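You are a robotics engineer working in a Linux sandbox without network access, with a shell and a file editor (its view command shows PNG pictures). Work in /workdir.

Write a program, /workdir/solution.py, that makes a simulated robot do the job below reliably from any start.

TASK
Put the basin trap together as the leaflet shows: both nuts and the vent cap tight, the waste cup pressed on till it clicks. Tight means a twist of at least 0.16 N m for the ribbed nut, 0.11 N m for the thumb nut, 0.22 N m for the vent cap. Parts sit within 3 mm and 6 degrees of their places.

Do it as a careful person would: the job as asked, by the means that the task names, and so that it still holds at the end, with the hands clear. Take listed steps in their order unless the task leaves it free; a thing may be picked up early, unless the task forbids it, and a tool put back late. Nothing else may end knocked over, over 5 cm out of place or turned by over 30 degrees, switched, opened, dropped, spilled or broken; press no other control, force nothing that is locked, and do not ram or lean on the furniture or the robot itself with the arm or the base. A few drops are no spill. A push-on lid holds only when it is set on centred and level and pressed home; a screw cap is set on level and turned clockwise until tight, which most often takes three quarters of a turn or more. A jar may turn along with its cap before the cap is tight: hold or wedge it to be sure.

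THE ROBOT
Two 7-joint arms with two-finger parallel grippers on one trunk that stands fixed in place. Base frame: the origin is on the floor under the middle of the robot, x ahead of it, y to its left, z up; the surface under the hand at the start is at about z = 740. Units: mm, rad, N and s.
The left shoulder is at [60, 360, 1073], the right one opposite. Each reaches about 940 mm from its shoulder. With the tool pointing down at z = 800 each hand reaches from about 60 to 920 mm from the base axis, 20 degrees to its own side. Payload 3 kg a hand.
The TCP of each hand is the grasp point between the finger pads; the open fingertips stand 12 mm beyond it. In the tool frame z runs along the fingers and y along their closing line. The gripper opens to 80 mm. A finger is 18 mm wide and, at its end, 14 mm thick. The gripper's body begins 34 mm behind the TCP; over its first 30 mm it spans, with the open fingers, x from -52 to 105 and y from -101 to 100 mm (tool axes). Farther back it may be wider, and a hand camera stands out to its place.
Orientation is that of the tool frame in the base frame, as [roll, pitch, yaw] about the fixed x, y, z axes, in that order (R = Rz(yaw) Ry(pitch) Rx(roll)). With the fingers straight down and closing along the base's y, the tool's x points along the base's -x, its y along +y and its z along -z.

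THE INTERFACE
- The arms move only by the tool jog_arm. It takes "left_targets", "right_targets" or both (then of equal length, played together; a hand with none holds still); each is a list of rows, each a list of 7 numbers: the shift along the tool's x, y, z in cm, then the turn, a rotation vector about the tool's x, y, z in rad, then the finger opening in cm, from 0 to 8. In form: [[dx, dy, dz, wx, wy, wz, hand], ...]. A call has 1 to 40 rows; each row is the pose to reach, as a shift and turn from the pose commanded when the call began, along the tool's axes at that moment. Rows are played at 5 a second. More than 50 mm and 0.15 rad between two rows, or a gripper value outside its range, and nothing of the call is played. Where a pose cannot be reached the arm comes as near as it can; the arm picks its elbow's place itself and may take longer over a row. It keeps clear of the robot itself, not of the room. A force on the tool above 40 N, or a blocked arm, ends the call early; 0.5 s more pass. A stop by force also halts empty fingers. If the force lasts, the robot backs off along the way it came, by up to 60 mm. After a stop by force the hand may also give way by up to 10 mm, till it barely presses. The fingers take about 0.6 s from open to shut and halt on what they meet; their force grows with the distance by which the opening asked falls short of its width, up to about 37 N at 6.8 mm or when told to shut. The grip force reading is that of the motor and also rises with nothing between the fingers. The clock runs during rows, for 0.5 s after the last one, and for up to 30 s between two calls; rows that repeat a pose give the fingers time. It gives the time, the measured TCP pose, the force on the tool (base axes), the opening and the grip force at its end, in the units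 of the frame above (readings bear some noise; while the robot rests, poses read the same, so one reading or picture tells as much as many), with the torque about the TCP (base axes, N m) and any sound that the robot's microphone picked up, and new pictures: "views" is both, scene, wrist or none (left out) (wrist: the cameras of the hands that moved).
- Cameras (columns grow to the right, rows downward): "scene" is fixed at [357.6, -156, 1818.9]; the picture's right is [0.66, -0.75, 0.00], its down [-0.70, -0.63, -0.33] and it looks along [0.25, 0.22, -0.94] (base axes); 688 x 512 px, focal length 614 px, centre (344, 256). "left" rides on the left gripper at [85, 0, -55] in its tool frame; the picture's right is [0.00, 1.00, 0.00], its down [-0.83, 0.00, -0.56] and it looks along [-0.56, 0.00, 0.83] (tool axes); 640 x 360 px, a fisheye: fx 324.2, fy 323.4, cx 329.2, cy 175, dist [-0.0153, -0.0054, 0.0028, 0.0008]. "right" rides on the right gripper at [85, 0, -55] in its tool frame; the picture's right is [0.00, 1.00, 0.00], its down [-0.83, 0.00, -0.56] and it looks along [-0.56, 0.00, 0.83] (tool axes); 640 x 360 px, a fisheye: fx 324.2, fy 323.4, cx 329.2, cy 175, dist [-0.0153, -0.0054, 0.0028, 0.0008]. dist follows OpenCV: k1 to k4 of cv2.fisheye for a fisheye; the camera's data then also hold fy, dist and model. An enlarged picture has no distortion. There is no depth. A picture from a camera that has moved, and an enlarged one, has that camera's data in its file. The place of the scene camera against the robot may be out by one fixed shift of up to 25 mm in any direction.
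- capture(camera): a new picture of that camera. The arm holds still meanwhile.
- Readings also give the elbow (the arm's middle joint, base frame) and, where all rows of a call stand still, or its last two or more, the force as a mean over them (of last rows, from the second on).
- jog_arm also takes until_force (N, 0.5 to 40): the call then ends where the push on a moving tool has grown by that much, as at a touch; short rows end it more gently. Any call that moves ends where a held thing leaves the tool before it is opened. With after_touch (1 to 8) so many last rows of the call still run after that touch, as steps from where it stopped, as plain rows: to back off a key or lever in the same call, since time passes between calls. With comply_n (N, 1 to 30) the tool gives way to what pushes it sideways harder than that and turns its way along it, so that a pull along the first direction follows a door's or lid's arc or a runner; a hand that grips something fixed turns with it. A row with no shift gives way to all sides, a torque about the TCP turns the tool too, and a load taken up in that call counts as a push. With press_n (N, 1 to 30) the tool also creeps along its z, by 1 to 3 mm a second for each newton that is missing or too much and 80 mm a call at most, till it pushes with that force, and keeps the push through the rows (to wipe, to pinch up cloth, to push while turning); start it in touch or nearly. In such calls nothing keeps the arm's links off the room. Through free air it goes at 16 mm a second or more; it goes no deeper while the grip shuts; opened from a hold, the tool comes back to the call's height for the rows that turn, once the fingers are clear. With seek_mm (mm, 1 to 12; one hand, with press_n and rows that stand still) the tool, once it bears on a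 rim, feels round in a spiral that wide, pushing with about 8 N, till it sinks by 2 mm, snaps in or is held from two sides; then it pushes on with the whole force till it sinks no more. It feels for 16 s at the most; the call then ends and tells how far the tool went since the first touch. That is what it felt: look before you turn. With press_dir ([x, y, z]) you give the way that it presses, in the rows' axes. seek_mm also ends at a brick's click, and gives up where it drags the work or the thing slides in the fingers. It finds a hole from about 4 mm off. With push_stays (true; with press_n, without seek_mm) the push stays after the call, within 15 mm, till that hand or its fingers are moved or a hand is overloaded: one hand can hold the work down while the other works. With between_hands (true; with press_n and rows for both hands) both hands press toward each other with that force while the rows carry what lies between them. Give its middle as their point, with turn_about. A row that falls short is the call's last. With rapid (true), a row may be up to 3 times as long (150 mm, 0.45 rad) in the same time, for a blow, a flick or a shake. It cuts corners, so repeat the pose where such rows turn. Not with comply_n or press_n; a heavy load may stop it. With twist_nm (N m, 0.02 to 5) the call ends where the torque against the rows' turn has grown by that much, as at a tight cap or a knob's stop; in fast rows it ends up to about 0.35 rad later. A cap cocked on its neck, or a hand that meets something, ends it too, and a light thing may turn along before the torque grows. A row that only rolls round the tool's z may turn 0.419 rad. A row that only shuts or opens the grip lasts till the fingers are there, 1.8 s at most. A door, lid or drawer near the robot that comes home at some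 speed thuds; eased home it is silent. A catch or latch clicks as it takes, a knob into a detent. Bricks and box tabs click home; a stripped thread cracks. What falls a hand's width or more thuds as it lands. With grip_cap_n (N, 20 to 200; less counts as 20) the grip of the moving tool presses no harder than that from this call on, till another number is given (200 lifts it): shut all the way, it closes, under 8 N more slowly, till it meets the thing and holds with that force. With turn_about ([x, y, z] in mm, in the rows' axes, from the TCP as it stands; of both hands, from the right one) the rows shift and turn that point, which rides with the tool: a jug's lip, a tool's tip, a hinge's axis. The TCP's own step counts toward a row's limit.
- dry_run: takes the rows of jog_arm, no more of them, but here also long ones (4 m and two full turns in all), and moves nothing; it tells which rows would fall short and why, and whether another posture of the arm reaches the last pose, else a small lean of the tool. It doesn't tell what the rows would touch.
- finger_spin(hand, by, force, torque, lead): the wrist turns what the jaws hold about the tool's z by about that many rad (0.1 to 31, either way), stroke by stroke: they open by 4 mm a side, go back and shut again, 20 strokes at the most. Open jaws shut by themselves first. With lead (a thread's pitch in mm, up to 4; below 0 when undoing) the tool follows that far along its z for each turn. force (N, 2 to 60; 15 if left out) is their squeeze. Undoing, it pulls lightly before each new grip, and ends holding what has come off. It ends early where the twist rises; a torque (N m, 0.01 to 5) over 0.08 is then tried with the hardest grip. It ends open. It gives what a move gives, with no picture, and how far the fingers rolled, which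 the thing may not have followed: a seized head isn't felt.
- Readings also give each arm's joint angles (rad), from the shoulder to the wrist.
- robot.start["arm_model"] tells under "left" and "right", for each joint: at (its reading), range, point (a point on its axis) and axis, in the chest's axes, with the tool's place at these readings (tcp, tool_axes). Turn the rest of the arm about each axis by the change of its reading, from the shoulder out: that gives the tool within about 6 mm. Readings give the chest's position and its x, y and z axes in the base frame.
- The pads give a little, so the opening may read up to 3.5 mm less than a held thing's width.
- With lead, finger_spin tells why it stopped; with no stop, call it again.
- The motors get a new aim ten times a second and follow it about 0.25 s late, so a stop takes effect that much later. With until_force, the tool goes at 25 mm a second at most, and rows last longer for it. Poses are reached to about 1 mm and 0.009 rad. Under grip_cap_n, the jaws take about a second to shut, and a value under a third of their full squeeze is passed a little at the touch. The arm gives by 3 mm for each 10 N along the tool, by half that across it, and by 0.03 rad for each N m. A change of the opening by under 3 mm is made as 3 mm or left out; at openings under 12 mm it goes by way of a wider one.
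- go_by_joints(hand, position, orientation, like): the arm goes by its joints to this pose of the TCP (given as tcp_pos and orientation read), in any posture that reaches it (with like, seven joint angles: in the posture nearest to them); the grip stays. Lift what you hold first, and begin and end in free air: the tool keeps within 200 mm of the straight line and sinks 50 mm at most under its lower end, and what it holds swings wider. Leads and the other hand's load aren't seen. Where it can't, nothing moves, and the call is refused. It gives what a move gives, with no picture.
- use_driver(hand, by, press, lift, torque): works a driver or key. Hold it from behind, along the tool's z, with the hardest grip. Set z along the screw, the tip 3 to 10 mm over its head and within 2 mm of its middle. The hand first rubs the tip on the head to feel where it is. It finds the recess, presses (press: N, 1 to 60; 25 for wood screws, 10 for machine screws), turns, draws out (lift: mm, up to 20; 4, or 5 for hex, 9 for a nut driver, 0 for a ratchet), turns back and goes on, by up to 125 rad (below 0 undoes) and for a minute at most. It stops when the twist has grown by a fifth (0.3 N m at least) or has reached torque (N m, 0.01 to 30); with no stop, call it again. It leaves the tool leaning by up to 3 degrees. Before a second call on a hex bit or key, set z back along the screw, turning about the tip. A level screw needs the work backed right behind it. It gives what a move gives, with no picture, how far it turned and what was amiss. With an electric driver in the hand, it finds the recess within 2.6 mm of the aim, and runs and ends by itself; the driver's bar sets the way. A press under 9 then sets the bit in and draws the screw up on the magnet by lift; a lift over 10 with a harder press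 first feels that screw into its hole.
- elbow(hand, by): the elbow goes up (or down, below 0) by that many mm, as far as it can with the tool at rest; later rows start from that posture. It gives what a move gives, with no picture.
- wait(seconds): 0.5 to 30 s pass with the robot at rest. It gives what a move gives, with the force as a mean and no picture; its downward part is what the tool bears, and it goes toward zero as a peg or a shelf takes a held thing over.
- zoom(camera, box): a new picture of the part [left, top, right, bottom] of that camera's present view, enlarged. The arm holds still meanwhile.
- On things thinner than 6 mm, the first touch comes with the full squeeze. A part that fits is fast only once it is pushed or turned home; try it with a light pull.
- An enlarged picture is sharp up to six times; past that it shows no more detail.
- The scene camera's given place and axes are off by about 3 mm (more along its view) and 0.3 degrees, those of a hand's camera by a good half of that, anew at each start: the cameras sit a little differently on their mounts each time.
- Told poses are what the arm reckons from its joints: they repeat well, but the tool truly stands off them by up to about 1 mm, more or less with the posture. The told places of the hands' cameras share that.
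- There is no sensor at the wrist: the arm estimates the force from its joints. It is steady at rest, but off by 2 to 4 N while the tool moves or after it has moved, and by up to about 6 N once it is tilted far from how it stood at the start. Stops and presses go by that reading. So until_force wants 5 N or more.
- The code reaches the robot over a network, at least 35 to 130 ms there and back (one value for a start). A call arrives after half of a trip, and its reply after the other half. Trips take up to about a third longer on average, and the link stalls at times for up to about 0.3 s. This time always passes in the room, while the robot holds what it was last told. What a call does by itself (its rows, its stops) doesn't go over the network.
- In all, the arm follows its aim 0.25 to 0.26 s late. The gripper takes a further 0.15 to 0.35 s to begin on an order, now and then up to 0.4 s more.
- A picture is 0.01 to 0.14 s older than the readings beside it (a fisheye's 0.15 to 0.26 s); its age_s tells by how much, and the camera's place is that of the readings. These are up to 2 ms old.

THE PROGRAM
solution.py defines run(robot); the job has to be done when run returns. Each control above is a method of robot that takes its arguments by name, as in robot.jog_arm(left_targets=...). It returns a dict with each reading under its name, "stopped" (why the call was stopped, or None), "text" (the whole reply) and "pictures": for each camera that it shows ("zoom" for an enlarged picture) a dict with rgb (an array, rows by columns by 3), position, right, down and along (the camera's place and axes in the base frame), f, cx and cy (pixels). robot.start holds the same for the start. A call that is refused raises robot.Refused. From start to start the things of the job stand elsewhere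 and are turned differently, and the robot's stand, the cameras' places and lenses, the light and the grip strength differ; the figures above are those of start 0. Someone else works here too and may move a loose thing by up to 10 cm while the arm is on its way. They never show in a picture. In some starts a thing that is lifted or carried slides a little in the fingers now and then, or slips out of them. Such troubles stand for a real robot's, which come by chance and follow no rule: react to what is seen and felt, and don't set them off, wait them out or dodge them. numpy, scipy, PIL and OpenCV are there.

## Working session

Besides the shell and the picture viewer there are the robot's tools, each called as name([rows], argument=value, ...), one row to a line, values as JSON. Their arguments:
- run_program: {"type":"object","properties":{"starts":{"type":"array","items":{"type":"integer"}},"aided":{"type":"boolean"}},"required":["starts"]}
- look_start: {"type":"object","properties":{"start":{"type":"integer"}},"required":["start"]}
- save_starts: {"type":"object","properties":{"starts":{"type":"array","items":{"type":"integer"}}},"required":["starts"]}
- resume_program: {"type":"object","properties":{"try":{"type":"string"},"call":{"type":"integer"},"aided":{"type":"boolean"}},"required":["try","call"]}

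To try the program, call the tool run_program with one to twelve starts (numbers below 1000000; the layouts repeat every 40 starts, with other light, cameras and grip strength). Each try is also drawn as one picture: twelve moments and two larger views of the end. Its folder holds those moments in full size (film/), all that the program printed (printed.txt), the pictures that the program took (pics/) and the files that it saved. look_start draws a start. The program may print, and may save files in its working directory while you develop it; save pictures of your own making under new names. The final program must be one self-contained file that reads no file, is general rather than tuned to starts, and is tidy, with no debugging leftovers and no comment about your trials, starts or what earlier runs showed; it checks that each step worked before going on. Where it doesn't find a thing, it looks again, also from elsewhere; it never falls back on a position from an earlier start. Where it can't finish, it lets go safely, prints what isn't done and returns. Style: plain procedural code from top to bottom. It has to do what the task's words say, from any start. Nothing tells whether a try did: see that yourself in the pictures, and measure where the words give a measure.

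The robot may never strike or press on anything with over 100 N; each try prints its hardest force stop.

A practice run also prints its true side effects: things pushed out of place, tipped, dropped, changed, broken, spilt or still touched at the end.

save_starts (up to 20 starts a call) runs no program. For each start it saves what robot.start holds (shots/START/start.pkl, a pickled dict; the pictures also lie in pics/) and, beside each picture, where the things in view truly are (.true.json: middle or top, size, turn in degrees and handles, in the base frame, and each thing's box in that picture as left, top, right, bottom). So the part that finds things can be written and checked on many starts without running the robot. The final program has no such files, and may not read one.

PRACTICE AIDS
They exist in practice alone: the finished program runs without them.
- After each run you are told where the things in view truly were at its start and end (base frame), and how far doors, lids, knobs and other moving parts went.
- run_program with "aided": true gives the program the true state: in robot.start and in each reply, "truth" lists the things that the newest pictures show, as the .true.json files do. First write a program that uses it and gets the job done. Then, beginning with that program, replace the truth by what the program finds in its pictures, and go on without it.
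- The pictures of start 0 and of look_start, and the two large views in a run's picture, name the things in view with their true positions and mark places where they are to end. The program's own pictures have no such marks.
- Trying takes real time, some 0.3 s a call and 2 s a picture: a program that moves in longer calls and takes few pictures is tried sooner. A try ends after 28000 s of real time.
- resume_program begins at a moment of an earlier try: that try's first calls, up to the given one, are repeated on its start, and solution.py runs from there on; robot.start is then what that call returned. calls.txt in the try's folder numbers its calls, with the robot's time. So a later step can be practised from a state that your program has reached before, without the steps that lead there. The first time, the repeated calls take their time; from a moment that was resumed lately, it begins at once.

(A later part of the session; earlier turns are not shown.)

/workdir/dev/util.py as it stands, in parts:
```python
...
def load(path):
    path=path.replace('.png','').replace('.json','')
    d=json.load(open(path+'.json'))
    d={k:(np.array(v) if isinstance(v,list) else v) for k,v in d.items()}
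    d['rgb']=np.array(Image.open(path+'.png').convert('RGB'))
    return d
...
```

run_program(starts=[40,58], aided=true)

```text
start 40: the program ran to its end; ended at 1019 s after 393 calls; force stops 0; side effects: none; picture: runs/030_start40/film.png
truly, at the start (base frame, mm): inlet pipe middle [583.0, 31.0, 782.0], turned -175.0 degrees; blue washer middle [606.0, 263.0, 761.0], turned -116.0 degrees; red ring middle [710.0, 480.0, 759.0], turned -116.0 degrees; valve seat middle [567.0, -47.0, 752.0], turned -84.0 degrees; valve float middle [631.0, 144.0, 756.0], turned -103.0 degrees; black gasket middle [640.0, 334.0, 760.0], turned -116.0 degrees; strainer middle [677.0, 411.0, 762.0], turned -116.0 degrees; drain cover middle [554.0, -300.0, 751.0], turned 44.0 degrees; ribbed nut middle [510.0, 86.0, 753.0], turned -22.0 degrees; vent cap middle [493.0, -217.0, 761.0], turned -15.0 degrees; waste cup middle [807.0, 482.0, 774.0], turned 58.0 degrees; thumb nut middle [780.0, 20.0, 746.0], turned 127.0 degrees
truly, at the end (base frame, mm): inlet pipe middle [690.0, 115.0, 877.0], turned -162.0 degrees; red ring middle [690.0, 25.0, 870.0], turned -157.0 degrees; black gasket middle [691.0, 116.0, 943.0], turned -121.0 degrees; strainer middle [689.0, 306.0, 750.0], turned -127.0 degrees; drain cover middle [554.0, -300.0, 751.0], turned 44.0 degrees; ribbed nut middle [690.0, 115.0, 864.0], turned -8.0 degrees; vent cap middle [690.0, 25.0, 893.0], turned -20.0 degrees; waste cup middle [690.0, 115.0, 934.0], turned 26.0 degrees; thumb nut middle [571.0, 170.0, 746.0], turned -133.0 degrees
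Trouble: the vent cap slipped out of the fingers.
Trouble: the strainer slipped out of the fingers.
Trouble: the strainer is not to be seen.
Trouble: the strainer is not to be seen.
Trouble: the right hand did not get through: out of reach.
Trouble: the right hand did not get through: stopped in row 15 (right hand): the arm was blocked (forearm on something outside); the commanded pose is now the measured one.
Trouble: the right hand did not get through: stopped in row 2 (right hand): the arm was blocked (forearm on something outside); the commanded pose is now the measured one.
Trouble: the right hand did not get through: stopped in row 2 (right hand): the arm was blocked (forearm on something outside); the commanded pose is now the measured one.
Trouble: the right hand did not get through: stopped in row 2 (right hand): the arm was blocked (forearm on something outside); the commanded pose is now the measured one.
Trouble: the right hand did not get through: stopped in row 2 (right hand): the arm was blocked (forearm on something outside); the commanded pose is now the measured one.
Trouble: the right hand did not get through: stopped in row 1 (right hand): the arm was blocked (forearm on something outside); the commanded pose is now the measured one.
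Not mounted: strainer, thumb nut, drain cover

start 58: the program ran to its end; ended at 554 s after 204 calls; force stops 0; side effects: none; picture: runs/030_start58/film.png
truly, at the start (base frame, mm): inlet pipe middle [671.0, 218.0, 782.0], turned 87.0 degrees; blue washer middle [799.0, 239.0, 761.0], turned -97.0 degrees; red ring middle [830.0, 477.0, 759.0], turned -97.0 degrees; valve seat middle [781.0, -330.0, 752.0], turned -177.0 degrees; valve float middle [815.0, -139.0, 756.0], turned 96.0 degrees; black gasket middle [809.0, 316.0, 760.0], turned -97.0 degrees; strainer middle [820.0, 400.0, 762.0], turned -97.0 degrees; drain cover middle [676.0, -15.0, 751.0], turned -148.0 degrees; ribbed nut middle [554.0, -3.0, 753.0], turned 164.0 degrees; vent cap middle [697.0, -207.0, 761.0], turned -58.0 degrees; waste cup middle [937.0, 240.0, 774.0], turned 176.0 degrees; thumb nut middle [621.0, 221.0, 746.0], turned 55.0 degrees
truly, at the end (base frame, mm): inlet pipe middle [790.0, 115.0, 877.0], turned -59.0 degrees; blue washer middle [790.0, 115.0, 869.0], turned 169.0 degrees; red ring middle [788.0, 25.0, 881.0], turned 145.0 degrees; valve seat middle [630.0, -100.0, 752.0], turned -155.0 degrees; valve float middle [631.0, 80.0, 756.0], turned 127.0 degrees; black gasket middle [809.0, 315.0, 760.0], turned -98.0 degrees; strainer middle [820.0, 399.0, 762.0], turned -98.0 degrees; drain cover middle [676.0, -15.0, 751.0], turned -148.0 degrees; ribbed nut middle [790.0, 115.0, 864.0], turned -172.0 degrees; vent cap middle [629.0, -189.0, 761.0], turned -55.0 degrees; waste cup middle [937.0, 240.0, 774.0], turned 176.0 degrees; thumb nut middle [621.0, 221.0, 746.0], turned 55.0 degrees
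Trouble: the right hand did not get through: stopped in row 15 (right hand): the arm was blocked; the commanded pose is now the measured one.
Trouble: the right hand did not get through: stopped in row 1 (right hand): the arm was blocked; the commanded pose is now the measured one.
Trouble: the right hand did not get through: stopped in row 3 (right hand): the arm was blocked; the commanded pose is now the measured one.
Trouble: the right hand did not get through: stopped in row 8 (right hand): the arm was blocked; the commanded pose is now the measured one.
Trouble: the left hand did not get through: stopped in row 1 (right hand): the arm was blocked; the commanded pose is now the measured one.
Trouble: the blue washer slipped out of the fingers.
Trouble: the red ring is not where it should be.
Trouble: no hand gets at the red ring.
Trouble: no hand gets at the red ring.
Trouble: no hand gets at the red ring.
Trouble: no hand gets at the red ring.
Trouble: no hand gets at the red ring.
Trouble: no hand gets at the red ring.
Trouble: no hand gets at the red ring.
Not mounted: red ring, valve seat, valve float, vent cap, waste cup, black gasket, strainer, thumb nut, drain cover
```

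```bash
cd /workdir; python3 dev/dig.py 030_start40 | cut -c1-260 | head -90
```

```text
##### /workdir/runs/030_start40
[49 t133] == bring float
[62 t171] == bring thumb
[133 t390] spin<screw_tight finger_spin l [690.2 115.  886.1] w 65.6 F [-2.1  0.5  0.1] {'by': 20, 'torque': 0.3} ['fingers rolled: 15.708', 'strokes: 8', 'stopped: TWIST']
[204 t519] travel<set_on  l [ 495.8 -212.1  815. ] w 0.0 F [-2.5 -0.7 -0.8]  ['stopped in row 1 (left hand): the held thing left the tool; the commanded pose is now the measured one']
[204 t519] !! TROUBLE in mount the vent cap slipped out of the fingers
[204 t519] == search cap
[215 t550]   FIT 37 examine cap [ 479.76 -203.86  779.86] d(tool) [-1.9  0.   0.9] tilt [0.2 0. ] up 180 share 0.69 sup -4 col 0.95  true [480.0, -204.0, 761.0] tilt 0
[215 t550]   FIT 38 examine cap [ 479.77 -203.81  740.37] d(tool) [-1.8  0.  -0.4] tilt [-0.2 -0. ] up 0 share 0.99 sup 45 col 0.94  true [480.0, -204.0, 761.0] tilt 0
[215 t550]   FIT 39 examine cap [ 459.64 -213.67  753.88] d(tool) [-1.8 -2.4  8.8] tilt [28.5 49.1] up 82 share 0.45 sup -22 col 0.91  true [480.0, -204.0, 761.0] tilt 0
[215 t550]   FIT 40 examine cap [ 496.08 -193.48  759.68] d(tool) [-1.9 -1.3  3. ] tilt [-24.1 -51.4] up 82 share 0.50 sup -19 col 0.79  true [480.0, -204.0, 761.0] tilt 0
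[234 t675] spin<screw_tight finger_spin l [689.7  24.6 910.4] w 68.6 F [-1.8 -0.1 -0.6] {'by': 20, 'torque': 0.36, 'lead': 3} ['fingers rolled: 15.725', 'strokes: 8', 'stopped: TWIST']
[257 t720] press_down<finish  l [690.1 115.5 952.6] w 43.8 F [-1.9  1.8  3.2] {'until_force': 30} ['heard: snap', 'TOUCH']
[261 t724] == search gasket
[270 t742]   FIT 49 examine gasket [639.43 334.02 756.85] d(tool) [ 0.3 -1.8  0.1] tilt [0.2 0.1] up 0 share 0.99 sup 98 col 0.82  true [640.0, 334.0, 760.0] tilt 0
[297 t786] travel<set_on  l [681.2 285.4 916.1] w 0.0 F [-2.1  0.2 -0.5]  ['heard: thud', 'stopped in row 7 (left hand): the held thing left the tool; the commanded pose is now the measured one']
[297 t786] !! TROUBLE in mount the strainer slipped out of the fingers
[297 t786] == search strainer
[306 t802]   FIT 55 examine strainer [689.09 305.93 743.52] d(tool) [-1.  -2.  -3.5] tilt [-0.  -0.1] up 0 share 0.48 sup -21 col 0.73  true [689.0, 306.0, 750.0] tilt 9
[306 t802]   FIT 56 examine strainer [687.19 306.13 743.8 ] d(tool) [-0.1 -1.2  7.2] tilt [0.  0.1] up 180 share 0.49 sup -14 col 0.77  true [689.0, 306.0, 750.0] tilt 9
[308 t809]   FIT 57 examine strainer [747.73 788.35 739.33] d(tool) [-11.2   8.    0.6] tilt [ 0.1 -0.1] up 0 share 0.20 sup -81 col 0.88  true [689.0, 306.0, 750.0] tilt 9
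[308 t809]   FIT 58 examine strainer [723.31 783.63 752.39] d(tool) [ 6.4 11.5 -1.4] tilt [-0.1  0.1] up 180 share 0.21 sup -53 col 0.83  true [689.0, 306.0, 750.0] tilt 9
[329 t867]   FIT 59 examine strainer [689.23 306.15 743.4 ] d(tool) [-1.6 -1.  -3.4] tilt [0.  0.2] up 0 share 0.47 sup -21 col 0.73  true [689.0, 306.0, 750.0] tilt 9
[329 t867]   FIT 60 examine strainer [687.57 306.47 743.48] d(tool) [-0.1 -0.7  7.5] tilt [ 0.  -0.2] up 180 share 0.47 sup -18 col 0.77  true [689.0, 306.0, 750.0] tilt 9
[329 t867] !! TROUBLE in search the strainer is not to be seen
[329 t867] !! TROUBLE in mount the strainer is not to be seen
[329 t867] == search strainer
[338 t886]   FIT 61 examine strainer [689.41 306.04 743.59] d(tool) [-1.1 -1.7 -3.6] tilt [-0.1  0.4] up 0 share 0.51 sup -18 col 0.73  true [689.0, 306.0, 750.0] tilt 9
[338 t886]   FIT 62 examine strainer [687.41 306.4  744.2 ] d(tool) [-0.8 -1.5  6.8] tilt [ 0.1 -0.4] up 180 share 0.45 sup -19 col 0.77  true [689.0, 306.0, 750.0] tilt 9
[340 t893]   FIT 63 examine strainer [744.53 787.07 744.1 ] d(tool) [-8.3  6.1 -4.2] tilt [ 0.3 -0.3] up 0 share 0.19 sup -80 col 0.86  true [689.0, 306.0, 750.0] tilt 9
[340 t893]   FIT 64 examine strainer [726.18 784.51 750.72] d(tool) [ 6.3 10.3  0.3] tilt [-0.3  0.3] up 180 share 0.19 sup -55 col 0.85  true [689.0, 306.0, 750.0] tilt 9
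[361 t950]   FIT 65 examine strainer [689.42 305.94 743.1 ] d(tool) [-1.8 -1.  -3.1] tilt [ 0.3 -0. ] up 0 share 0.44 sup -27 col 0.72  true [689.0, 306.0, 750.0] tilt 9
[361 t950]   FIT 66 examine strainer [687.34 306.27 743.92] d(tool) [-0.2 -1.   7.1] tilt [-0.3  0. ] up 180 share 0.51 sup -13 col 0.76  true [689.0, 306.0, 750.0] tilt 9
[361 t950] !! TROUBLE in search the strainer is not to be seen
[361 t950] !! TROUBLE in mount the strainer is not to be seen
[361 t950] == search strainer
[370 t970]   FIT 67 examine strainer [689.54 305.95 743.05] d(tool) [-1.3 -1.7 -3. ] tilt [ 0.1 -0.1] up 0 share 0.48 sup -22 col 0.73  true [689.0, 306.0, 750.0] tilt 9
[370 t970]   FIT 68 examine strainer [687.25 306.65 744.16] d(tool) [-0.6 -1.4  6.8] tilt [-0.1  0.1] up 180 share 0.52 sup -12 col 0.77  true [689.0, 306.0, 750.0] tilt 9
[387 t1011] travel<look_at  r [ 716.8 -168.1 1099.6] w 79.6 F [-0.6  0.9  0.9]  ['right hand out of reach, approached as far as the arm can: row 10 (row 10: joint 1 at its end (1 is at the shoulder); short by 24.0 mm and 0.0 rad)'
[387 t1011] !! TROUBLE in search the right hand did not get through: out of reach
[387 t1011] !! TROUBLE in mount the right hand did not get through: out of reach
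[387 t1011] == search strainer
[388 t1014] park<travel  r [ 462.9 -346.7 1118. ] w 79.6 F [-3.1  1.6 -0.5]  ['the right forearm leant on something, up to 32 N', 'stopped in row 15 (right hand): the arm was blocked (forearm on something outside); the commanded p
[388 t1014] !! TROUBLE in search the right hand did not get through: stopped in row 15 (right hand): the arm was blocked (forearm on something outside); the commanded pose is now the measured one
[388 t1014] !! TROUBLE in mount the right hand did not get through: stopped in row 15 (right hand): the arm was blocked (forearm on something outside); the commanded pose is now the measured one
[388 t1014] == search strainer
[389 t1015] park<travel  r [ 460.1 -345.  1117.8] w 79.6 F [-2.9  1.4  0.5]  ['the right forearm leant on something, up to 37 N', 'hardest press of base, trunk or arm so far: 34 N', 'stopped in row 2 (right hand): the arm was bloc
[389 t1015] !! TROUBLE in search the right hand did not get through: stopped in row 2 (right hand): the arm was blocked (forearm on something outside); the commanded pose is now the measured one
[389 t1015] !! TROUBLE in mount the right hand did not get through: stopped in row 2 (right hand): the arm was blocked (forearm on something outside); the commanded pose is now the measured one
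[389 t1015] == search strainer
[390 t1016] park<travel  r [ 459.2 -344.7 1117.6] w 79.6 F [-1.2  1.9 -0.5]  ['the right forearm leant on something, up to 51 N', 'hardest press of base, trunk or arm so far: 48 N', 'stopped in row 2 (right hand): the arm was bloc
[390 t1016] !! TROUBLE in search the right hand did not get through: stopped in row 2 (right hand): the arm was blocked (forearm on something outside); the commanded pose is now the measured one
[390 t1016] !! TROUBLE in mount the right hand did not get through: stopped in row 2 (right hand): the arm was blocked (forearm on something outside); the commanded pose is now the measured one
[390 t1016] == search strainer
[391 t1017] park<travel  r [ 459.2 -344.7 1117.5] w 79.6 F [-0.8  2.3 -1.1]  ['the right forearm leant on something, up to 40 N', 'hardest press of base, trunk or arm so far: 48 N', 'stopped in row 2 (right hand): the arm was bloc
[391 t1017] !! TROUBLE in search the right hand did not get through: stopped in row 2 (right hand): the arm was blocked (forearm on something outside); the commanded pose is now the measured one
[391 t1017] !! TROUBLE in mount the right hand did not get through: stopped in row 2 (right hand): the arm was blocked (forearm on something outside); the commanded pose is now the measured one
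[392 t1018] park<persist  r [ 457.7 -343.6 1117.1] w 79.6 F [-1.5  1.6 -0.8]  ['the right forearm leant on something, up to 42 N', 'hardest press of base, trunk or arm so far: 48 N', 'stopped in row 2 (right hand): the arm was blo
[393 t1019] park<persist  r [ 457.3 -343.  1117. ] w 79.6 F [-2.4 -0.2 -0.2]  ['the right forearm leant on something, up to 44 N', 'hardest press of base, trunk or arm so far: 48 N', 'stopped in row 1 (right hand): the arm was blo
[393 t1019] END mounted 9 real 1027 s cpu 66 s
t through: stopped in row 2 (right hand): the arm was blocked (forearm on something outside); the commanded pose is now the measured one.
Trouble: the right hand did not get through: stopped in row 2 (right hand): the arm was blocked (forearm on something outside); the commanded pose is now the measured one.
Trouble: the right hand did not get through: stopped in row 2 (right hand): the arm was blocked (forearm on something outside); the commanded pose is now the measured one.
Trouble: the right hand did not get through: stopped in row 1 (right hand): the arm was blocked (forearm on something outside); the commanded pose is now the measured one.
Not mounted: strainer, thumb nut, drain cover
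```

View /workdir/runs/030_start40/film.png

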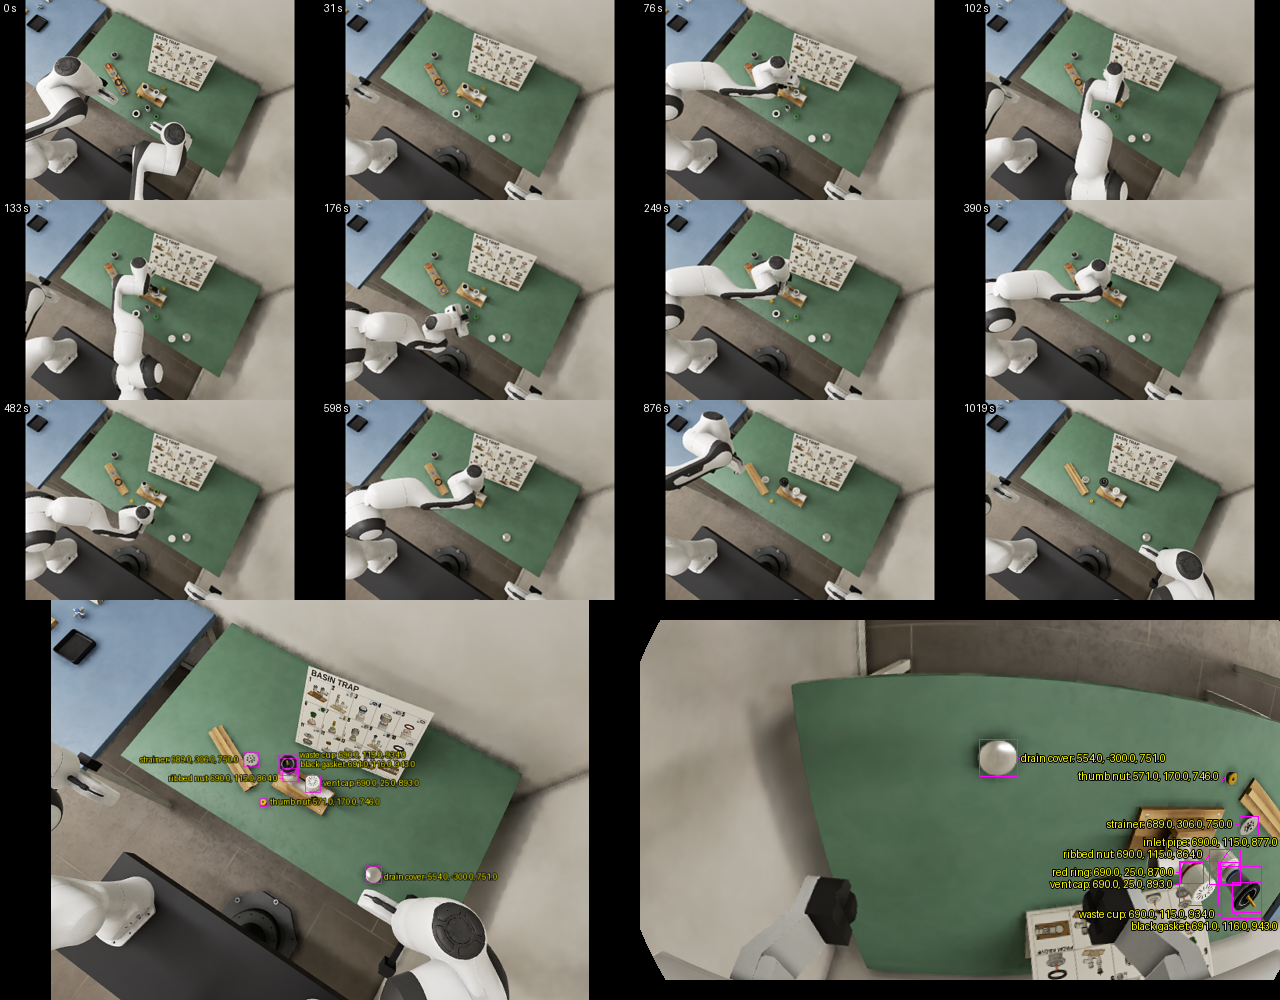

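```bash
cd /workdir; python3 dev/dig.py 030_start58 | cut -c1-330 | head -70
```

```text
##### /workdir/runs/030_start58
[43 t118] == bring seat
[47 t136]   FIT 9 aim_at seat [ 780.55 -330.4   740.43] d(tool) [ 3.5 -1.3 -0.4] tilt [ 0.2 -0. ] up 0 share 0.97 sup 62 col 0.93  true [781.0, -330.0, 752.0] tilt 0
[55 t151] == bring float
[66 t177] == bring cap
[69 t191]   FIT 11 aim_at cap [ 697.27 -206.92  740.15] d(tool) [ 4.1 -2.7 -0.2] tilt [-0.1  0.1] up 0 share 0.99 sup 46 col 0.90  true [697.0, -207.0, 761.0] tilt 0
[77 t205] == bring cup
[79 t213] park<travel  r [ 447.7 -344.2 1028.3] w 58.6 F [-0.8  1.4  0. ]  ['the right forearm leant on something, up to 48 N', 'stopped in row 15 (right hand): the arm was blocked; the commanded pose is now the measured one']
[79 t213] !! TROUBLE in bring the right hand did not get through: stopped in row 15 (right hand): the arm was blocked; the commanded pose is now the measured one
[79 t213] !! TROUBLE in make_handy the right hand did not get through: stopped in row 15 (right hand): the arm was blocked; the commanded pose is now the measured one
[79 t213] == bring cup
[80 t217] park<travel  r [ 448.3 -344.9 1032.1] w 58.6 F [-1.5  1.8  0.9]  ['the right forearm leant on something, up to 19 N', 'stopped in row 1 (right hand): the arm was blocked; the commanded pose is now the measured one']
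[80 t217] !! TROUBLE in bring the right hand did not get through: stopped in row 1 (right hand): the arm was blocked; the commanded pose is now the measured one
[80 t217] !! TROUBLE in make_handy the right hand did not get through: stopped in row 1 (right hand): the arm was blocked; the commanded pose is now the measured one
[80 t217] == bring cup
[81 t220] park<travel  r [ 448.3 -344.9 1044. ] w 58.6 F [-0.3 -0.3 -0.8]  ['the right forearm leant on something, up to 4 N']
[82 t222] park<travel  r [ 437.6 -354.  1055.7] w 58.6 F [-1.6  0.7  0.6]  ['the right forearm leant on something, up to 24 N', 'stopped in row 3 (right hand): the arm was blocked; the commanded pose is now the measured one']
[82 t222] !! TROUBLE in bring the right hand did not get through: stopped in row 3 (right hand): the arm was blocked; the commanded pose is now the measured one
[82 t222] !! TROUBLE in make_handy the right hand did not get through: stopped in row 3 (right hand): the arm was blocked; the commanded pose is now the measured one
[84 t226] park<travel  r [ 355.3 -424.8 1122.7] w 58.6 F [1.7 4.3 0.9]  ['the right forearm leant on something, up to 27 N', 'stopped in row 8 (right hand): the arm was blocked; the commanded pose is now the measured one']
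[84 t226] !! TROUBLE in mount the right hand did not get through: stopped in row 8 (right hand): the arm was blocked; the commanded pose is now the measured one
[85 t227] travel<take  l [ 349.5  430.4 1121. ] w 45.9 F [-1.8  0.5  0. ]  ['the right forearm leant on something, up to 12 N', 'stopped in row 1 (right hand): the arm was blocked; the commanded pose is now the measured one']
[85 t227] !! TROUBLE in mount the left hand did not get through: stopped in row 1 (right hand): the arm was blocked; the commanded pose is now the measured one
[87 t232]   FIT 12 aim_at pipe [671.28 218.95 739.05] d(tool) [-2.5 -3.6  0.9] tilt [0.2 0.1] up 0 share 0.98 sup 95 col 0.92  true [671.0, 218.0, 782.0] tilt 0
[104 t261]   FIT 16 aim_at washer [799.43 240.72 756.03] d(tool) [3.6 1.2 1. ] tilt [-0.   0.1] up 0 share 1.00 sup 77 col 0.78  true [799.0, 239.0, 761.0] tilt 0
[110 t271] travel<set_on  l [787.2 255.3 902.7] w 0.0 F [-1.2  0.   1.8]  ['heard: thud', 'stopped in row 4 (left hand): the held thing left the tool; the commanded pose is now the measured one']
[110 t271] !! TROUBLE in mount the blue washer slipped out of the fingers
[110 t271] == search washer
[119 t288]   FIT 17 examine washer [796.74 241.43 756.12] d(tool) [ 0.1 -2.8  0.9] tilt [0.  0.2] up 0 share 0.98 sup 82 col 0.87  true [796.0, 240.0, 761.0] tilt 0
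[143 t328]   FIT 22 aim_at nut [554.27  -1.52 739.55] d(tool) [-2.1 -3.1  0.5] tilt [-0.  -0.2] up 0 share 0.96 sup 64 col 0.94  true [554.0, -3.0, 753.0] tilt 0
[161 t438] spin<screw_tight finger_spin l [790.2 115.4 885.3] w 75.6 F [-1.3  0.1  0.5] {'by': 20, 'torque': 0.3} ['fingers rolled: 15.359', 'strokes: 6']
[162 t462] spin<screw_tight finger_spin l [790.2 115.2 885.8] w 74.5 F [-1.5 -0.7 -0.8] {'by': 20, 'torque': 0.3} ['fingers rolled: 0.192', 'strokes: 2', 'stopped: TWIST']
[169 t474]   FIT 26 aim_at ring [829.85 476.94 756.75] d(tool) [ 4.6 -0.5  0.2] tilt [-0.1  0. ] up 0 share 0.99 sup 84 col 0.95  true [829.0, 476.0, 759.0] tilt 0
[187 t501]   FIT 29 in_place ring [790.91  23.2  865.41] d(tool) [-3.3 -0.1  1.6] tilt [10.9  6.3] up 13 share 0.69 sup -2 col 0.26  true [788.0, 25.0, 881.0] tilt 29
[187 t501]   -> False
[187 t501] !! TROUBLE in mount the red ring is not where it should be
[187 t501] == search ring
[190 t504]   FIT 30 examine ring [791.1   20.83 868.26] d(tool) [-5.6 -0.8 -1.3] tilt [  4.6 -21.5] up 22 share 0.71 sup 12 col 0.90  true [788.0, 25.0, 881.0] tilt 29
[190 t504]   FIT 31 examine ring [790.61  21.16 869.5 ] d(tool) [-5.1 -1.1  5.5] tilt [  5.6 -20.2] up 21 share 0.63 sup 7 col 0.86  true [788.0, 25.0, 881.0] tilt 29
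[190 t504]   FIT 32 examine ring [789.72  25.27 876.75] d(tool) [-1.  -0.5  6.3] tilt [  2.4 -21.5] up 22 share 0.57 sup -18 col 0.77  true [788.0, 25.0, 881.0] tilt 29
[190 t504]   FIT 33 examine ring [787.3   27.   881.81] d(tool) [ 1.5 -2.2  9.2] tilt [  9.1 -20.3] up 23 share 0.60 sup -5 col 0.59  true [788.0, 25.0, 881.0] tilt 29
[190 t504]   FIT 34 examine ring [788.87  20.81 873.51] d(tool) [-4.5 -3.7  5.3] tilt [-4.3  9.1] up 10 share 0.52 sup -18 col 0.48  true [788.0, 25.0, 881.0] tilt 29
[190 t504]   FIT 35 examine ring [787.64  29.46 878.48] d(tool) [ 3.3 -1.8  0.3] tilt [ 7.8 19.3] up 22 share 0.60 sup -11 col 0.32  true [788.0, 25.0, 881.0] tilt 29
[190 t504]   FIT 36 examine ring [787.61  28.9  878.01] d(tool) [ 2.4 -1.6  0.8] tilt [ 8.  17.8] up 20 share 0.53 sup -19 col 0.33  true [788.0, 25.0, 881.0] tilt 29
[190 t504]   FIT 37 examine ring [789.83  25.35 877.94] d(tool) [-1.7 -0.   0.9] tilt [  8.2 -26.7] up 29 share 0.95 sup 61 col 0.89  true [788.0, 25.0, 881.0] tilt 29
[190 t504]   FIT 38 examine ring [789.83  25.35 877.94] d(tool) [-1.2  0.4  0.9] tilt [  8.2 -26.7] up 29 share 0.94 sup 60 col 0.89  true [788.0, 25.0, 881.0] tilt 29
[190 t504]   FIT 39 examine ring [789.83  25.35 877.93] d(tool) [-0.6  0.4  0.9] tilt [  8.2 -26.7] up 29 share 0.94 sup 60 col 0.89  true [788.0, 25.0, 881.0] tilt 29
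[190 t504]   FIT 40 examine ring [790.38  22.53 871.3 ] d(tool) [-2.9 -0.5  7.5] tilt [  3.7 -21.2] up 22 share 0.61 sup -4 col 0.82  true [788.0, 25.0, 881.0] tilt 29
[190 t504]   FIT 41 examine ring [788.94  20.39 872.83] d(tool) [-4.5 -3.3  6. ] tilt [-4.1 10.1] up 11 share 0.53 sup -17 col 0.47  true [788.0, 25.0, 881.0] tilt 29
[190 t504] == bring ring
[190 t504]   -> False
[190 t504] !! TROUBLE in mount no hand gets at the red ring
[190 t504] == search ring
[192 t510]   FIT 42 examine ring [791.07  20.57 868.16] d(tool) [-5.8 -0.9 -1.1] tilt [  4.4 -21. ] up 22 share 0.72 sup 15 col 0.89  true [788.0, 25.0, 881.0] tilt 29
[192 t510]   FIT 43 examine ring [790.52  21.19 869.83] d(tool) [-5.1 -1.2  5.2] tilt [  5.  -19.6] up 21 share 0.65 sup 8 col 0.83  true [788.0, 25.0, 881.0] tilt 29
[192 t510]   FIT 44 examine ring [789.65  24.81 876.41] d(tool) [-1.3 -0.8  6.6] tilt [  2.1 -20.6] up 22 share 0.53 sup -27 col 0.76  true [788.0, 25.0, 881.0] tilt 29
[192 t510]   FIT 45 examine ring [787.15  26.6  881.76] d(tool) [ 1.2 -2.6  9.2] tilt [  9.5 -19.3] up 22 share 0.58 sup -9 col 0.58  true [788.0, 25.0, 881.0] tilt 29
[192 t510]   FIT 46 examine ring [787.5   28.62 877.92] d(tool) [ 3.2 -2.3  0.9] tilt [ 6.  18.5] up 20 share 0.61 sup -9 col 0.31  true [788.0, 25.0, 881.0] tilt 29
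[192 t510]   FIT 47 examine ring [787.18  29.74 879.29] d(tool) [ 3.7 -2.2 -0.5] tilt [ 5.8 20. ] up 21 share 0.63 sup -9 col 0.32  true [788.0, 25.0, 881.0] tilt 29
[192 t510]   FIT 48 examine ring [787.29  29.43 878.78] d(tool) [ 3.  -1.7 -0. ] tilt [ 5.6 19.1] up 20 share 0.61 sup -11 col 0.29  true [788.0, 25.0, 881.0] tilt 29
[192 t510]   FIT 49 examine ring [789.72  25.06 877.81] d(tool) [-1.9 -0.3  1. ] tilt [  8.1 -26.1] up 29 share 0.96 sup 63 col 0.91  true [788.0, 25.0, 881.0] tilt 29
[192 t510]   FIT 50 examine ring [789.72  25.06 877.8 ] d(tool) [-1.5  0.2  1. ] tilt [  8.1 -26.1] up 29 share 0.94 sup 61 col 0.91  true [788.0, 25.0, 881.0] tilt 29
[192 t510]   FIT 51 examine ring [789.72  25.06 877.81] d(tool) [-0.8  0.2  1. ] tilt [  8.1 -26.1] up 29 share 0.94 sup 60 col 0.91  true [788.0, 25.0, 881.0] tilt 29
[192 t510]   FIT 52 examine ring [790.39  22.23 871.45] d(tool) [-3.2 -0.7  7.4] tilt [  2.7 -19.9] up 21 share 0.57 sup -12 col 0.87  true [788.0, 25.0, 881.0] tilt 29
[192 t510]   FIT 53 examine ring [788.87  20.29 873.2 ] d(tool) [-4.5 -3.5  5.6] tilt [-4.3  9.3] up 10 share 0.48 sup -24 col 0.50  true [788.0, 25.0, 881.0] tilt 29
[192 t510] == bring ring
[192 t510]   -> False
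[192 t510] !! TROUBLE in mount no hand gets at the red ring
[192 t510] == search ring
[194 t517]   FIT 54 examine ring [790.95  20.63 868.24] d(tool) [-5.7 -1.  -1.3] tilt [  4.6 -21. ] up 22 share 0.72 sup 14 col 0.87  true [788.0, 25.0, 881.0] tilt 29
```

View /workdir/runs/030_start58/film.png

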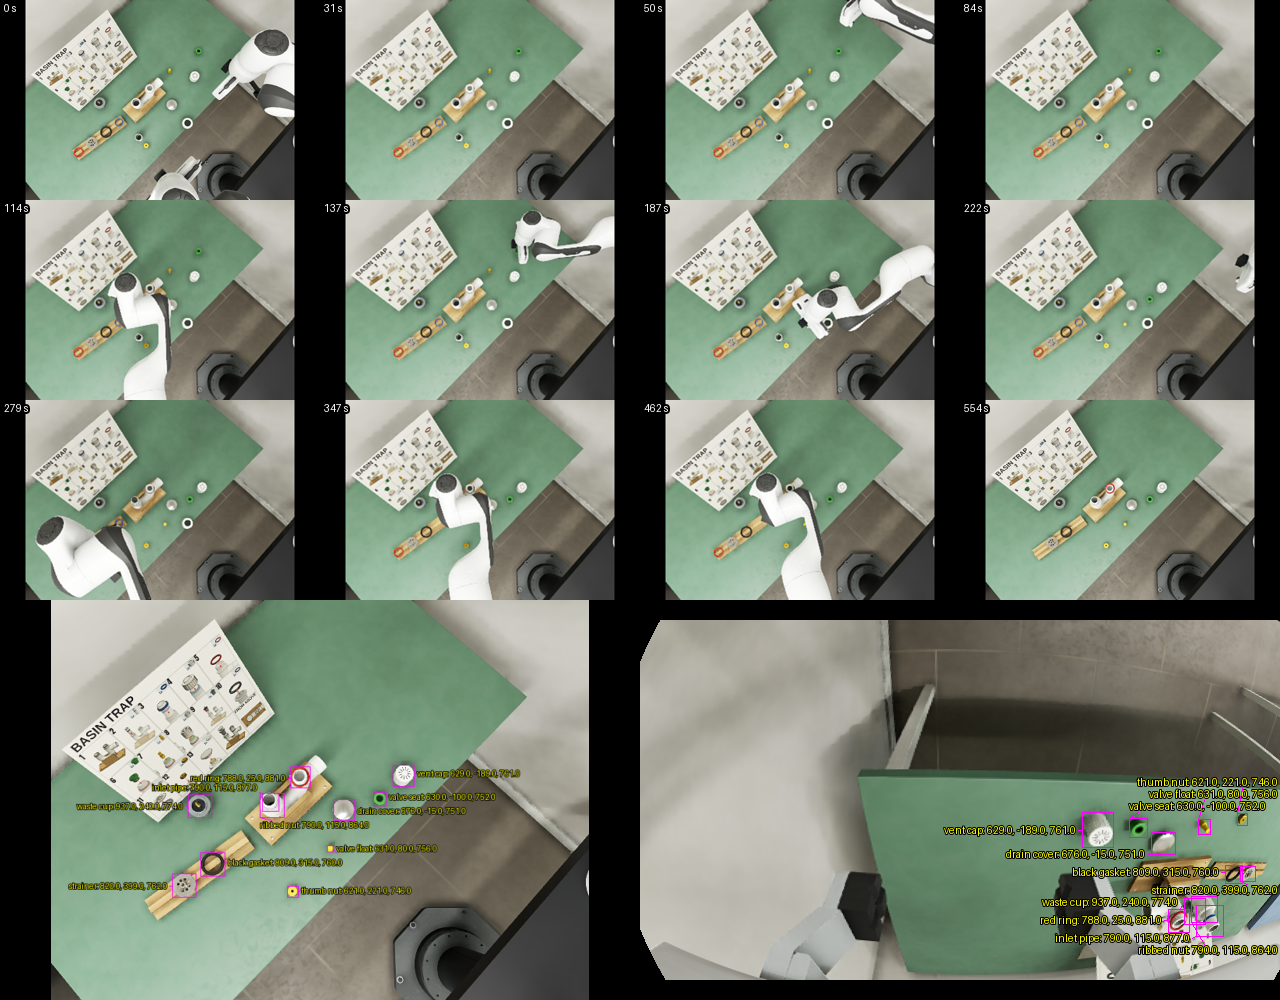

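```bash
cd /workdir; cat > dev/calls.py <<'E'
import pickle,sys,glob,numpy as np
np.set_printoptions(suppress=True,linewidth=220,precision=2)
def calls(d):
    f=open(glob.glob('/workdir/runs/%s*'%d)[0]+'/calls.pkl','rb'); out=[]
    while True:
        try: out.append(pickle.load(f))
        except EOFError: return out
if __name__=='__main__':
    d,h=sys.argv[1:3]; a,b=map(int,sys.argv[3:5])
    for n,name,who,k,r in calls(d):
        if a<=n<=b and (k.get('hand')==h or h+'_targets' in k): print(n,who[:22].ljust(22),np.round(r[h+'_tcp_pos']).astype(int),np.round(r[h+'_elbow']).astype(int),np.array(r[h+'_joint angles']))
E
python3 dev/calls.py 030_start58 right 0 85; python3 dev/calls.py 030_start40 right 0 395 | awk 'NR%3==0 || NR>38'; python3 -c "
import pickle; s=pickle.load(open('shots/11/start.pkl','rb')); print(s['arm_model']['right']['range'], s['arm_model']['right']['axis'], s['arm_model']['right']['point'])"
```

```text
1 park<travel            [ 350 -430 1123] [-128 -386 1339] [ 0.04 -0.87 -0.22  2.66 -0.17  1.34 -0.06]
7 travel<look_at         [ 500 -170 1100] [ 130 -333 1391] [ 0.28 -0.02  0.08  1.98  0.12  1.51  0.33]
9 travel<look_at         [ 718 -170 1100] [ 343 -289 1219] [0.23 0.85 0.05 0.66 0.06 1.97 0.28]
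11 park<travel            [ 349 -429 1123] [-128 -377 1340] [ 0.01 -0.86 -0.19  2.66 -0.15  1.34 -0.08]
17 travel<look_at         [ 640 -329 1100] [ 237 -345 1347] [ 0.13  0.32 -0.1   1.52  0.04  1.65  0.03]
19 travel<look_at         [ 759 -334 1100] [ 313 -343 1278] [ 0.1   0.64 -0.1   1.05  0.06  1.61  0.02]
21 park<travel            [ 350 -431 1122] [-128 -376 1339] [ 0.   -0.87 -0.19  2.67 -0.15  1.33 -0.09]
30 travel<calibrate       [528 -56 872] [ 207 -252 1344] [ 0.68  0.34 -0.1   2.19  0.07  0.62 -2.19]
31 travel<calibrate       [556   1 819] [ 250 -214 1295] [ 0.67  0.57 -0.04  1.97  0.04  0.61 -2.5 ]
33 travel<calibrate       [557   0 820] [ 219 -174 1289] [ 0.98  0.6  -0.36  1.96  0.35  0.63 -1.02]
35 travel<calibrate       [556   1 820] [ 184 -132 1271] [ 1.27  0.71 -0.67  1.93  0.65  0.73  0.51]
37 park<travel            [557   1 834] [ 180 -136 1278] [ 1.28  0.68 -0.68  1.94  0.62  0.74  0.52]
38 park<travel            [ 351 -430 1124] [ -92 -591 1247] [ 0.79 -1.2  -0.71  2.6  -0.65  1.62  0.45]
46 travel<take            [ 782 -329  792] [ 354 -492 1126] [ 2.5  -1.27 -2.11  1.35 -1.12  1.15 -0.29]
48 take<bring             [ 781 -332  780] [ 355 -493 1120] [ 2.5  -1.29 -2.12  1.35 -1.13  1.13 -0.3 ]
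49 take<bring             [ 780 -331  767] [ 356 -493 1113] [ 2.5  -1.31 -2.13  1.35 -1.15  1.11 -0.3 ]
50 take<bring             [ 780 -330  767] [ 356 -492 1113] [ 2.51 -1.31 -2.13  1.34 -1.15  1.12 -0.31]
51 take<bring             [ 780 -330  793] [ 353 -494 1127] [ 2.49 -1.27 -2.1   1.36 -1.13  1.14 -0.3 ]
52 travel<put_down        [ 630 -101  787] [ 361 -452 1159] [ 2.61 -1.18 -2.03  1.8  -1.24  1.06 -0.12]
53 put_down<bring         [ 630 -101  767] [ 365 -450 1148] [ 2.62 -1.21 -2.06  1.79 -1.28  1.03 -0.12]
54 let_go<put_down        [ 630 -100  767] [ 365 -450 1148] [ 2.62 -1.21 -2.06  1.79 -1.28  1.03 -0.12]
55 let_go<put_down        [ 630 -100  792] [ 360 -454 1161] [ 2.6  -1.18 -2.02  1.81 -1.25  1.06 -0.13]
56 travel<take            [ 814 -138  804] [ 381 -420 1087] [ 2.73 -1.41 -2.02  1.23 -1.19  0.92 -0.22]
58 take<bring             [ 814 -140  792] [ 381 -421 1079] [ 2.72 -1.44 -2.02  1.22 -1.19  0.9  -0.24]
59 take<bring             [ 814 -140  776] [ 382 -417 1072] [ 2.74 -1.46 -2.04  1.19 -1.2   0.9  -0.23]
60 take<bring             [ 815 -140  777] [ 382 -417 1072] [ 2.74 -1.46 -2.04  1.2  -1.2   0.89 -0.24]
61 take<bring             [ 814 -140  802] [ 380 -422 1086] [ 2.72 -1.42 -2.02  1.23 -1.19  0.92 -0.23]
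62 travel<put_down        [ 814 -141  884] [ 374 -432 1127] [ 2.68 -1.31 -1.94  1.28 -1.14  1.02 -0.22]
63 travel<put_down        [630  80 798] [ 386 -374 1088] [ 2.86 -1.44 -1.92  1.55 -1.33  0.93 -0.27]
64 put_down<bring         [631  80 777] [ 386 -374 1064] [ 2.85 -1.51 -1.9   1.52 -1.42  0.96 -0.26]
65 let_go<put_down        [631  80 777] [ 386 -374 1065] [ 2.85 -1.51 -1.9   1.52 -1.42  0.96 -0.26]
66 let_go<put_down        [630  79 799] [ 386 -379 1076] [ 2.84 -1.48 -1.87  1.55 -1.4   0.98 -0.25]
67 travel<take            [630  79 844] [ 385 -385 1099] [ 2.82 -1.43 -1.82  1.58 -1.35  1.03 -0.25]
68 travel<take            [ 698 -202  811] [ 348 -501 1135] [ 2.44 -1.28 -1.92  1.68 -1.3   1.2  -0.15]
70 take<bring             [ 698 -207  799] [ 348 -504 1130] [ 2.44 -1.29 -1.94  1.68 -1.32  1.19 -0.15]
71 take<bring             [ 698 -207  774] [ 352 -499 1118] [ 2.46 -1.32 -1.97  1.66 -1.34  1.17 -0.15]
72 take<bring             [ 698 -206  775] [ 351 -500 1119] [ 2.46 -1.32 -1.97  1.67 -1.35  1.15 -0.14]
73 take<bring             [ 697 -207  799] [ 348 -503 1132] [ 2.44 -1.29 -1.94  1.69 -1.32  1.18 -0.14]
74 travel<put_down        [ 631 -190  795] [ 331 -528 1145] [ 2.34 -1.25 -1.92  1.93 -1.37  1.15 -0.05]
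75 put_down<bring         [ 630 -189  775] [ 335 -526 1135] [ 2.36 -1.28 -1.95  1.91 -1.4   1.12 -0.04]
76 let_go<put_down        [ 630 -189  775] [ 335 -526 1135] [ 2.36 -1.28 -1.95  1.91 -1.4   1.12 -0.04]
77 let_go<put_down        [ 630 -190  811] [ 327 -529 1154] [ 2.33 -1.23 -1.89  1.94 -1.35  1.16 -0.06]
78 park<travel            [ 630 -190  826] [ 324 -531 1161] [ 2.31 -1.21 -1.87  1.94 -1.32  1.18 -0.07]
79 park<travel            [ 448 -344 1028] [  65 -635 1249] [ 1.32 -1.1  -1.11  2.56 -0.95  1.4   0.41]
80 park<travel            [ 448 -345 1032] [  64 -635 1250] [ 1.32 -1.1  -1.1   2.55 -0.94  1.41  0.41]
81 park<travel            [ 448 -345 1044] [  63 -633 1252] [ 1.31 -1.1  -1.08  2.53 -0.92  1.43  0.4 ]
82 park<travel            [ 438 -354 1056] [  37 -623 1265] [ 1.22 -1.06 -1.01  2.56 -0.85  1.41  0.39]
83 park<travel            [ 437 -354 1068] [  36 -622 1267] [ 1.22 -1.06 -0.99  2.54 -0.83  1.43  0.38]
84 park<travel            [ 355 -425 1123] [ -75 -612 1231] [ 0.88 -1.25 -0.74  2.6  -0.7   1.66  0.5 ]
8 travel<look_at         [ 500 -170 1100] [ 131 -333 1391] [ 0.25 -0.02  0.1   1.98  0.12  1.52  0.33]
18 travel<look_at         [ 547 -329 1100] [ 148 -355 1387] [ 0.11  0.02 -0.06  1.92  0.02  1.55  0.05]
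32 travel<calibrate       [658 -11 962] [ 261 -240 1300] [ 0.55  0.55 -0.02  1.58  0.02  1.02 -2.27]
37 travel<calibrate       [687  26 940] [ 260 -166 1244] [ 0.92  0.79 -0.52  1.33  0.41  1.13  0.72]
48 travel<measure_necks   [689 116 910] [ 285 -139 1158] [ 0.92  1.09 -0.55  0.88  0.51  1.28 -0.96]
161 travel<take            [566 -46 793] [ 199 -134 1264] [ 1.21  0.73 -0.65  1.98  0.72  0.67 -0.84]
165 take<fetch             [566 -47 768] [ 208 -129 1250] [ 1.18  0.78 -0.61  1.97  0.75  0.62 -0.87]
168 travel<set_on          [689  25 953] [ 253 -156 1241] [ 0.99  0.82 -0.65  1.31  0.5   1.18 -1.02]
173 let_go<set_on          [689  25 899] [ 259 -147 1220] [ 0.99  0.89 -0.63  1.33  0.55  1.09 -1.06]
176 travel<in_place        [690  25 938] [ 255 -153 1234] [ 0.99  0.84 -0.65  1.31  0.51  1.16 -1.02]
207 travel<look_at         [ 376 -282 1100] [  23 -492 1369] [ 0.94 -0.62 -0.63  2.44 -0.2   1.56  0.49]
213 park<travel            [ 350 -430 1122] [-115 -535 1286] [ 0.59 -1.06 -0.61  2.63 -0.52  1.5   0.31]
323 travel<look_at         [ 743 -379 1100] [ 358 -348 1206] [ 0.22  0.95 -0.7   0.6   0.5   2.04 -0.18]
325 travel<look_at         [ 710  -96 1099] [ 321 -233 1222] [ 0.62  0.89 -0.65  0.72  0.54  1.91  0.23]
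327 park<travel            [ 352 -430 1121] [-107 -558 1272] [ 0.67 -1.11 -0.66  2.62 -0.58  1.54  0.36]
351 travel<look_at         [ 520 -380 1100] [ 121 -421 1388] [ 1.24 -0.21 -1.2   2.02 -0.17  1.54  0.11]
353 travel<look_at         [ 520  -80 1100] [ 150 -250 1367] [ 1.41  0.26 -1.02  1.76  0.34  1.59  0.31]
355 travel<look_at         [ 742 -379 1099] [ 359 -345 1204] [ 0.25  0.97 -0.82  0.6   0.58  2.06 -0.2 ]
357 travel<look_at         [ 709  -97 1100] [ 316 -226 1226] [ 0.68  0.89 -0.77  0.76  0.63  1.9   0.19]
359 park<travel            [ 351 -430 1124] [ -98 -580 1255] [ 0.75 -1.17 -0.69  2.61 -0.63  1.59  0.42]
381 travel<look_at         [ 519 -380 1099] [ 128 -476 1371] [ 1.46 -0.41 -1.34  2.01 -0.32  1.59  0.26]
383 travel<look_at         [ 520  -80 1100] [ 224 -383 1354] [ 2.5  -0.41 -1.84  1.77 -0.17  1.54  0.72]
385 travel<look_at         [ 742 -380 1099] [ 358 -391 1203] [ 2.83 -0.99 -2.27  0.6  -0.65  2.07  0.15]
387 travel<look_at         [ 717 -168 1100] [ 362 -363 1198] [ 2.85 -1.15 -1.61  0.85 -1.05  2.05  0.66]
388 park<travel            [ 463 -347 1118] [ 150 -654 1183] [ 1.64 -1.36 -1.    2.27 -0.96  1.9   0.92]
389 park<travel            [ 460 -345 1118] [ 149 -654 1182] [ 1.64 -1.36 -1.    2.27 -0.95  1.9   0.92]
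390 park<travel            [ 459 -345 1118] [ 149 -654 1183] [ 1.64 -1.36 -1.    2.27 -0.95  1.9   0.91]
391 park<travel            [ 459 -345 1118] [ 149 -654 1183] [ 1.64 -1.36 -1.    2.27 -0.95  1.9   0.91]
392 park<persist           [ 458 -344 1117] [ 148 -655 1183] [ 1.64 -1.36 -0.99  2.28 -0.95  1.9   0.91]
393 park<persist           [ 457 -343 1117] [ 148 -655 1183] [ 1.64 -1.36 -1.    2.28 -0.95  1.9   0.91]
[[-2.86234, 2.86234], [-1.72788, 1.72788], [-2.86234, 2.86234], [0.10472, 3.03687], [-2.86234, 2.86234], [-0.57596, 3.12414], [-3.64774, 2.07694]] [[0.0, 0.0, 1.0], [-0.3747, 0.9272, 0.0], [-0.1217, -0.0492, 0.9913], [-0.4702, 0.8825, -0.0139], [0.7651, 0.3996, -0.505], [-0.4633, 0.8862, -0.0006], [0.0005, -0.0004, -1.0]] [[60.0, -360.0, 0.0], [60.0, -360.0, 0.0], [21.5, -375.5, 313.3], [93.7, -336.9, 324.0], [423.7, -163.0, 201.3], [423.7, -163.0, 201.3], [501.8, -122.3, 94.4]]
```

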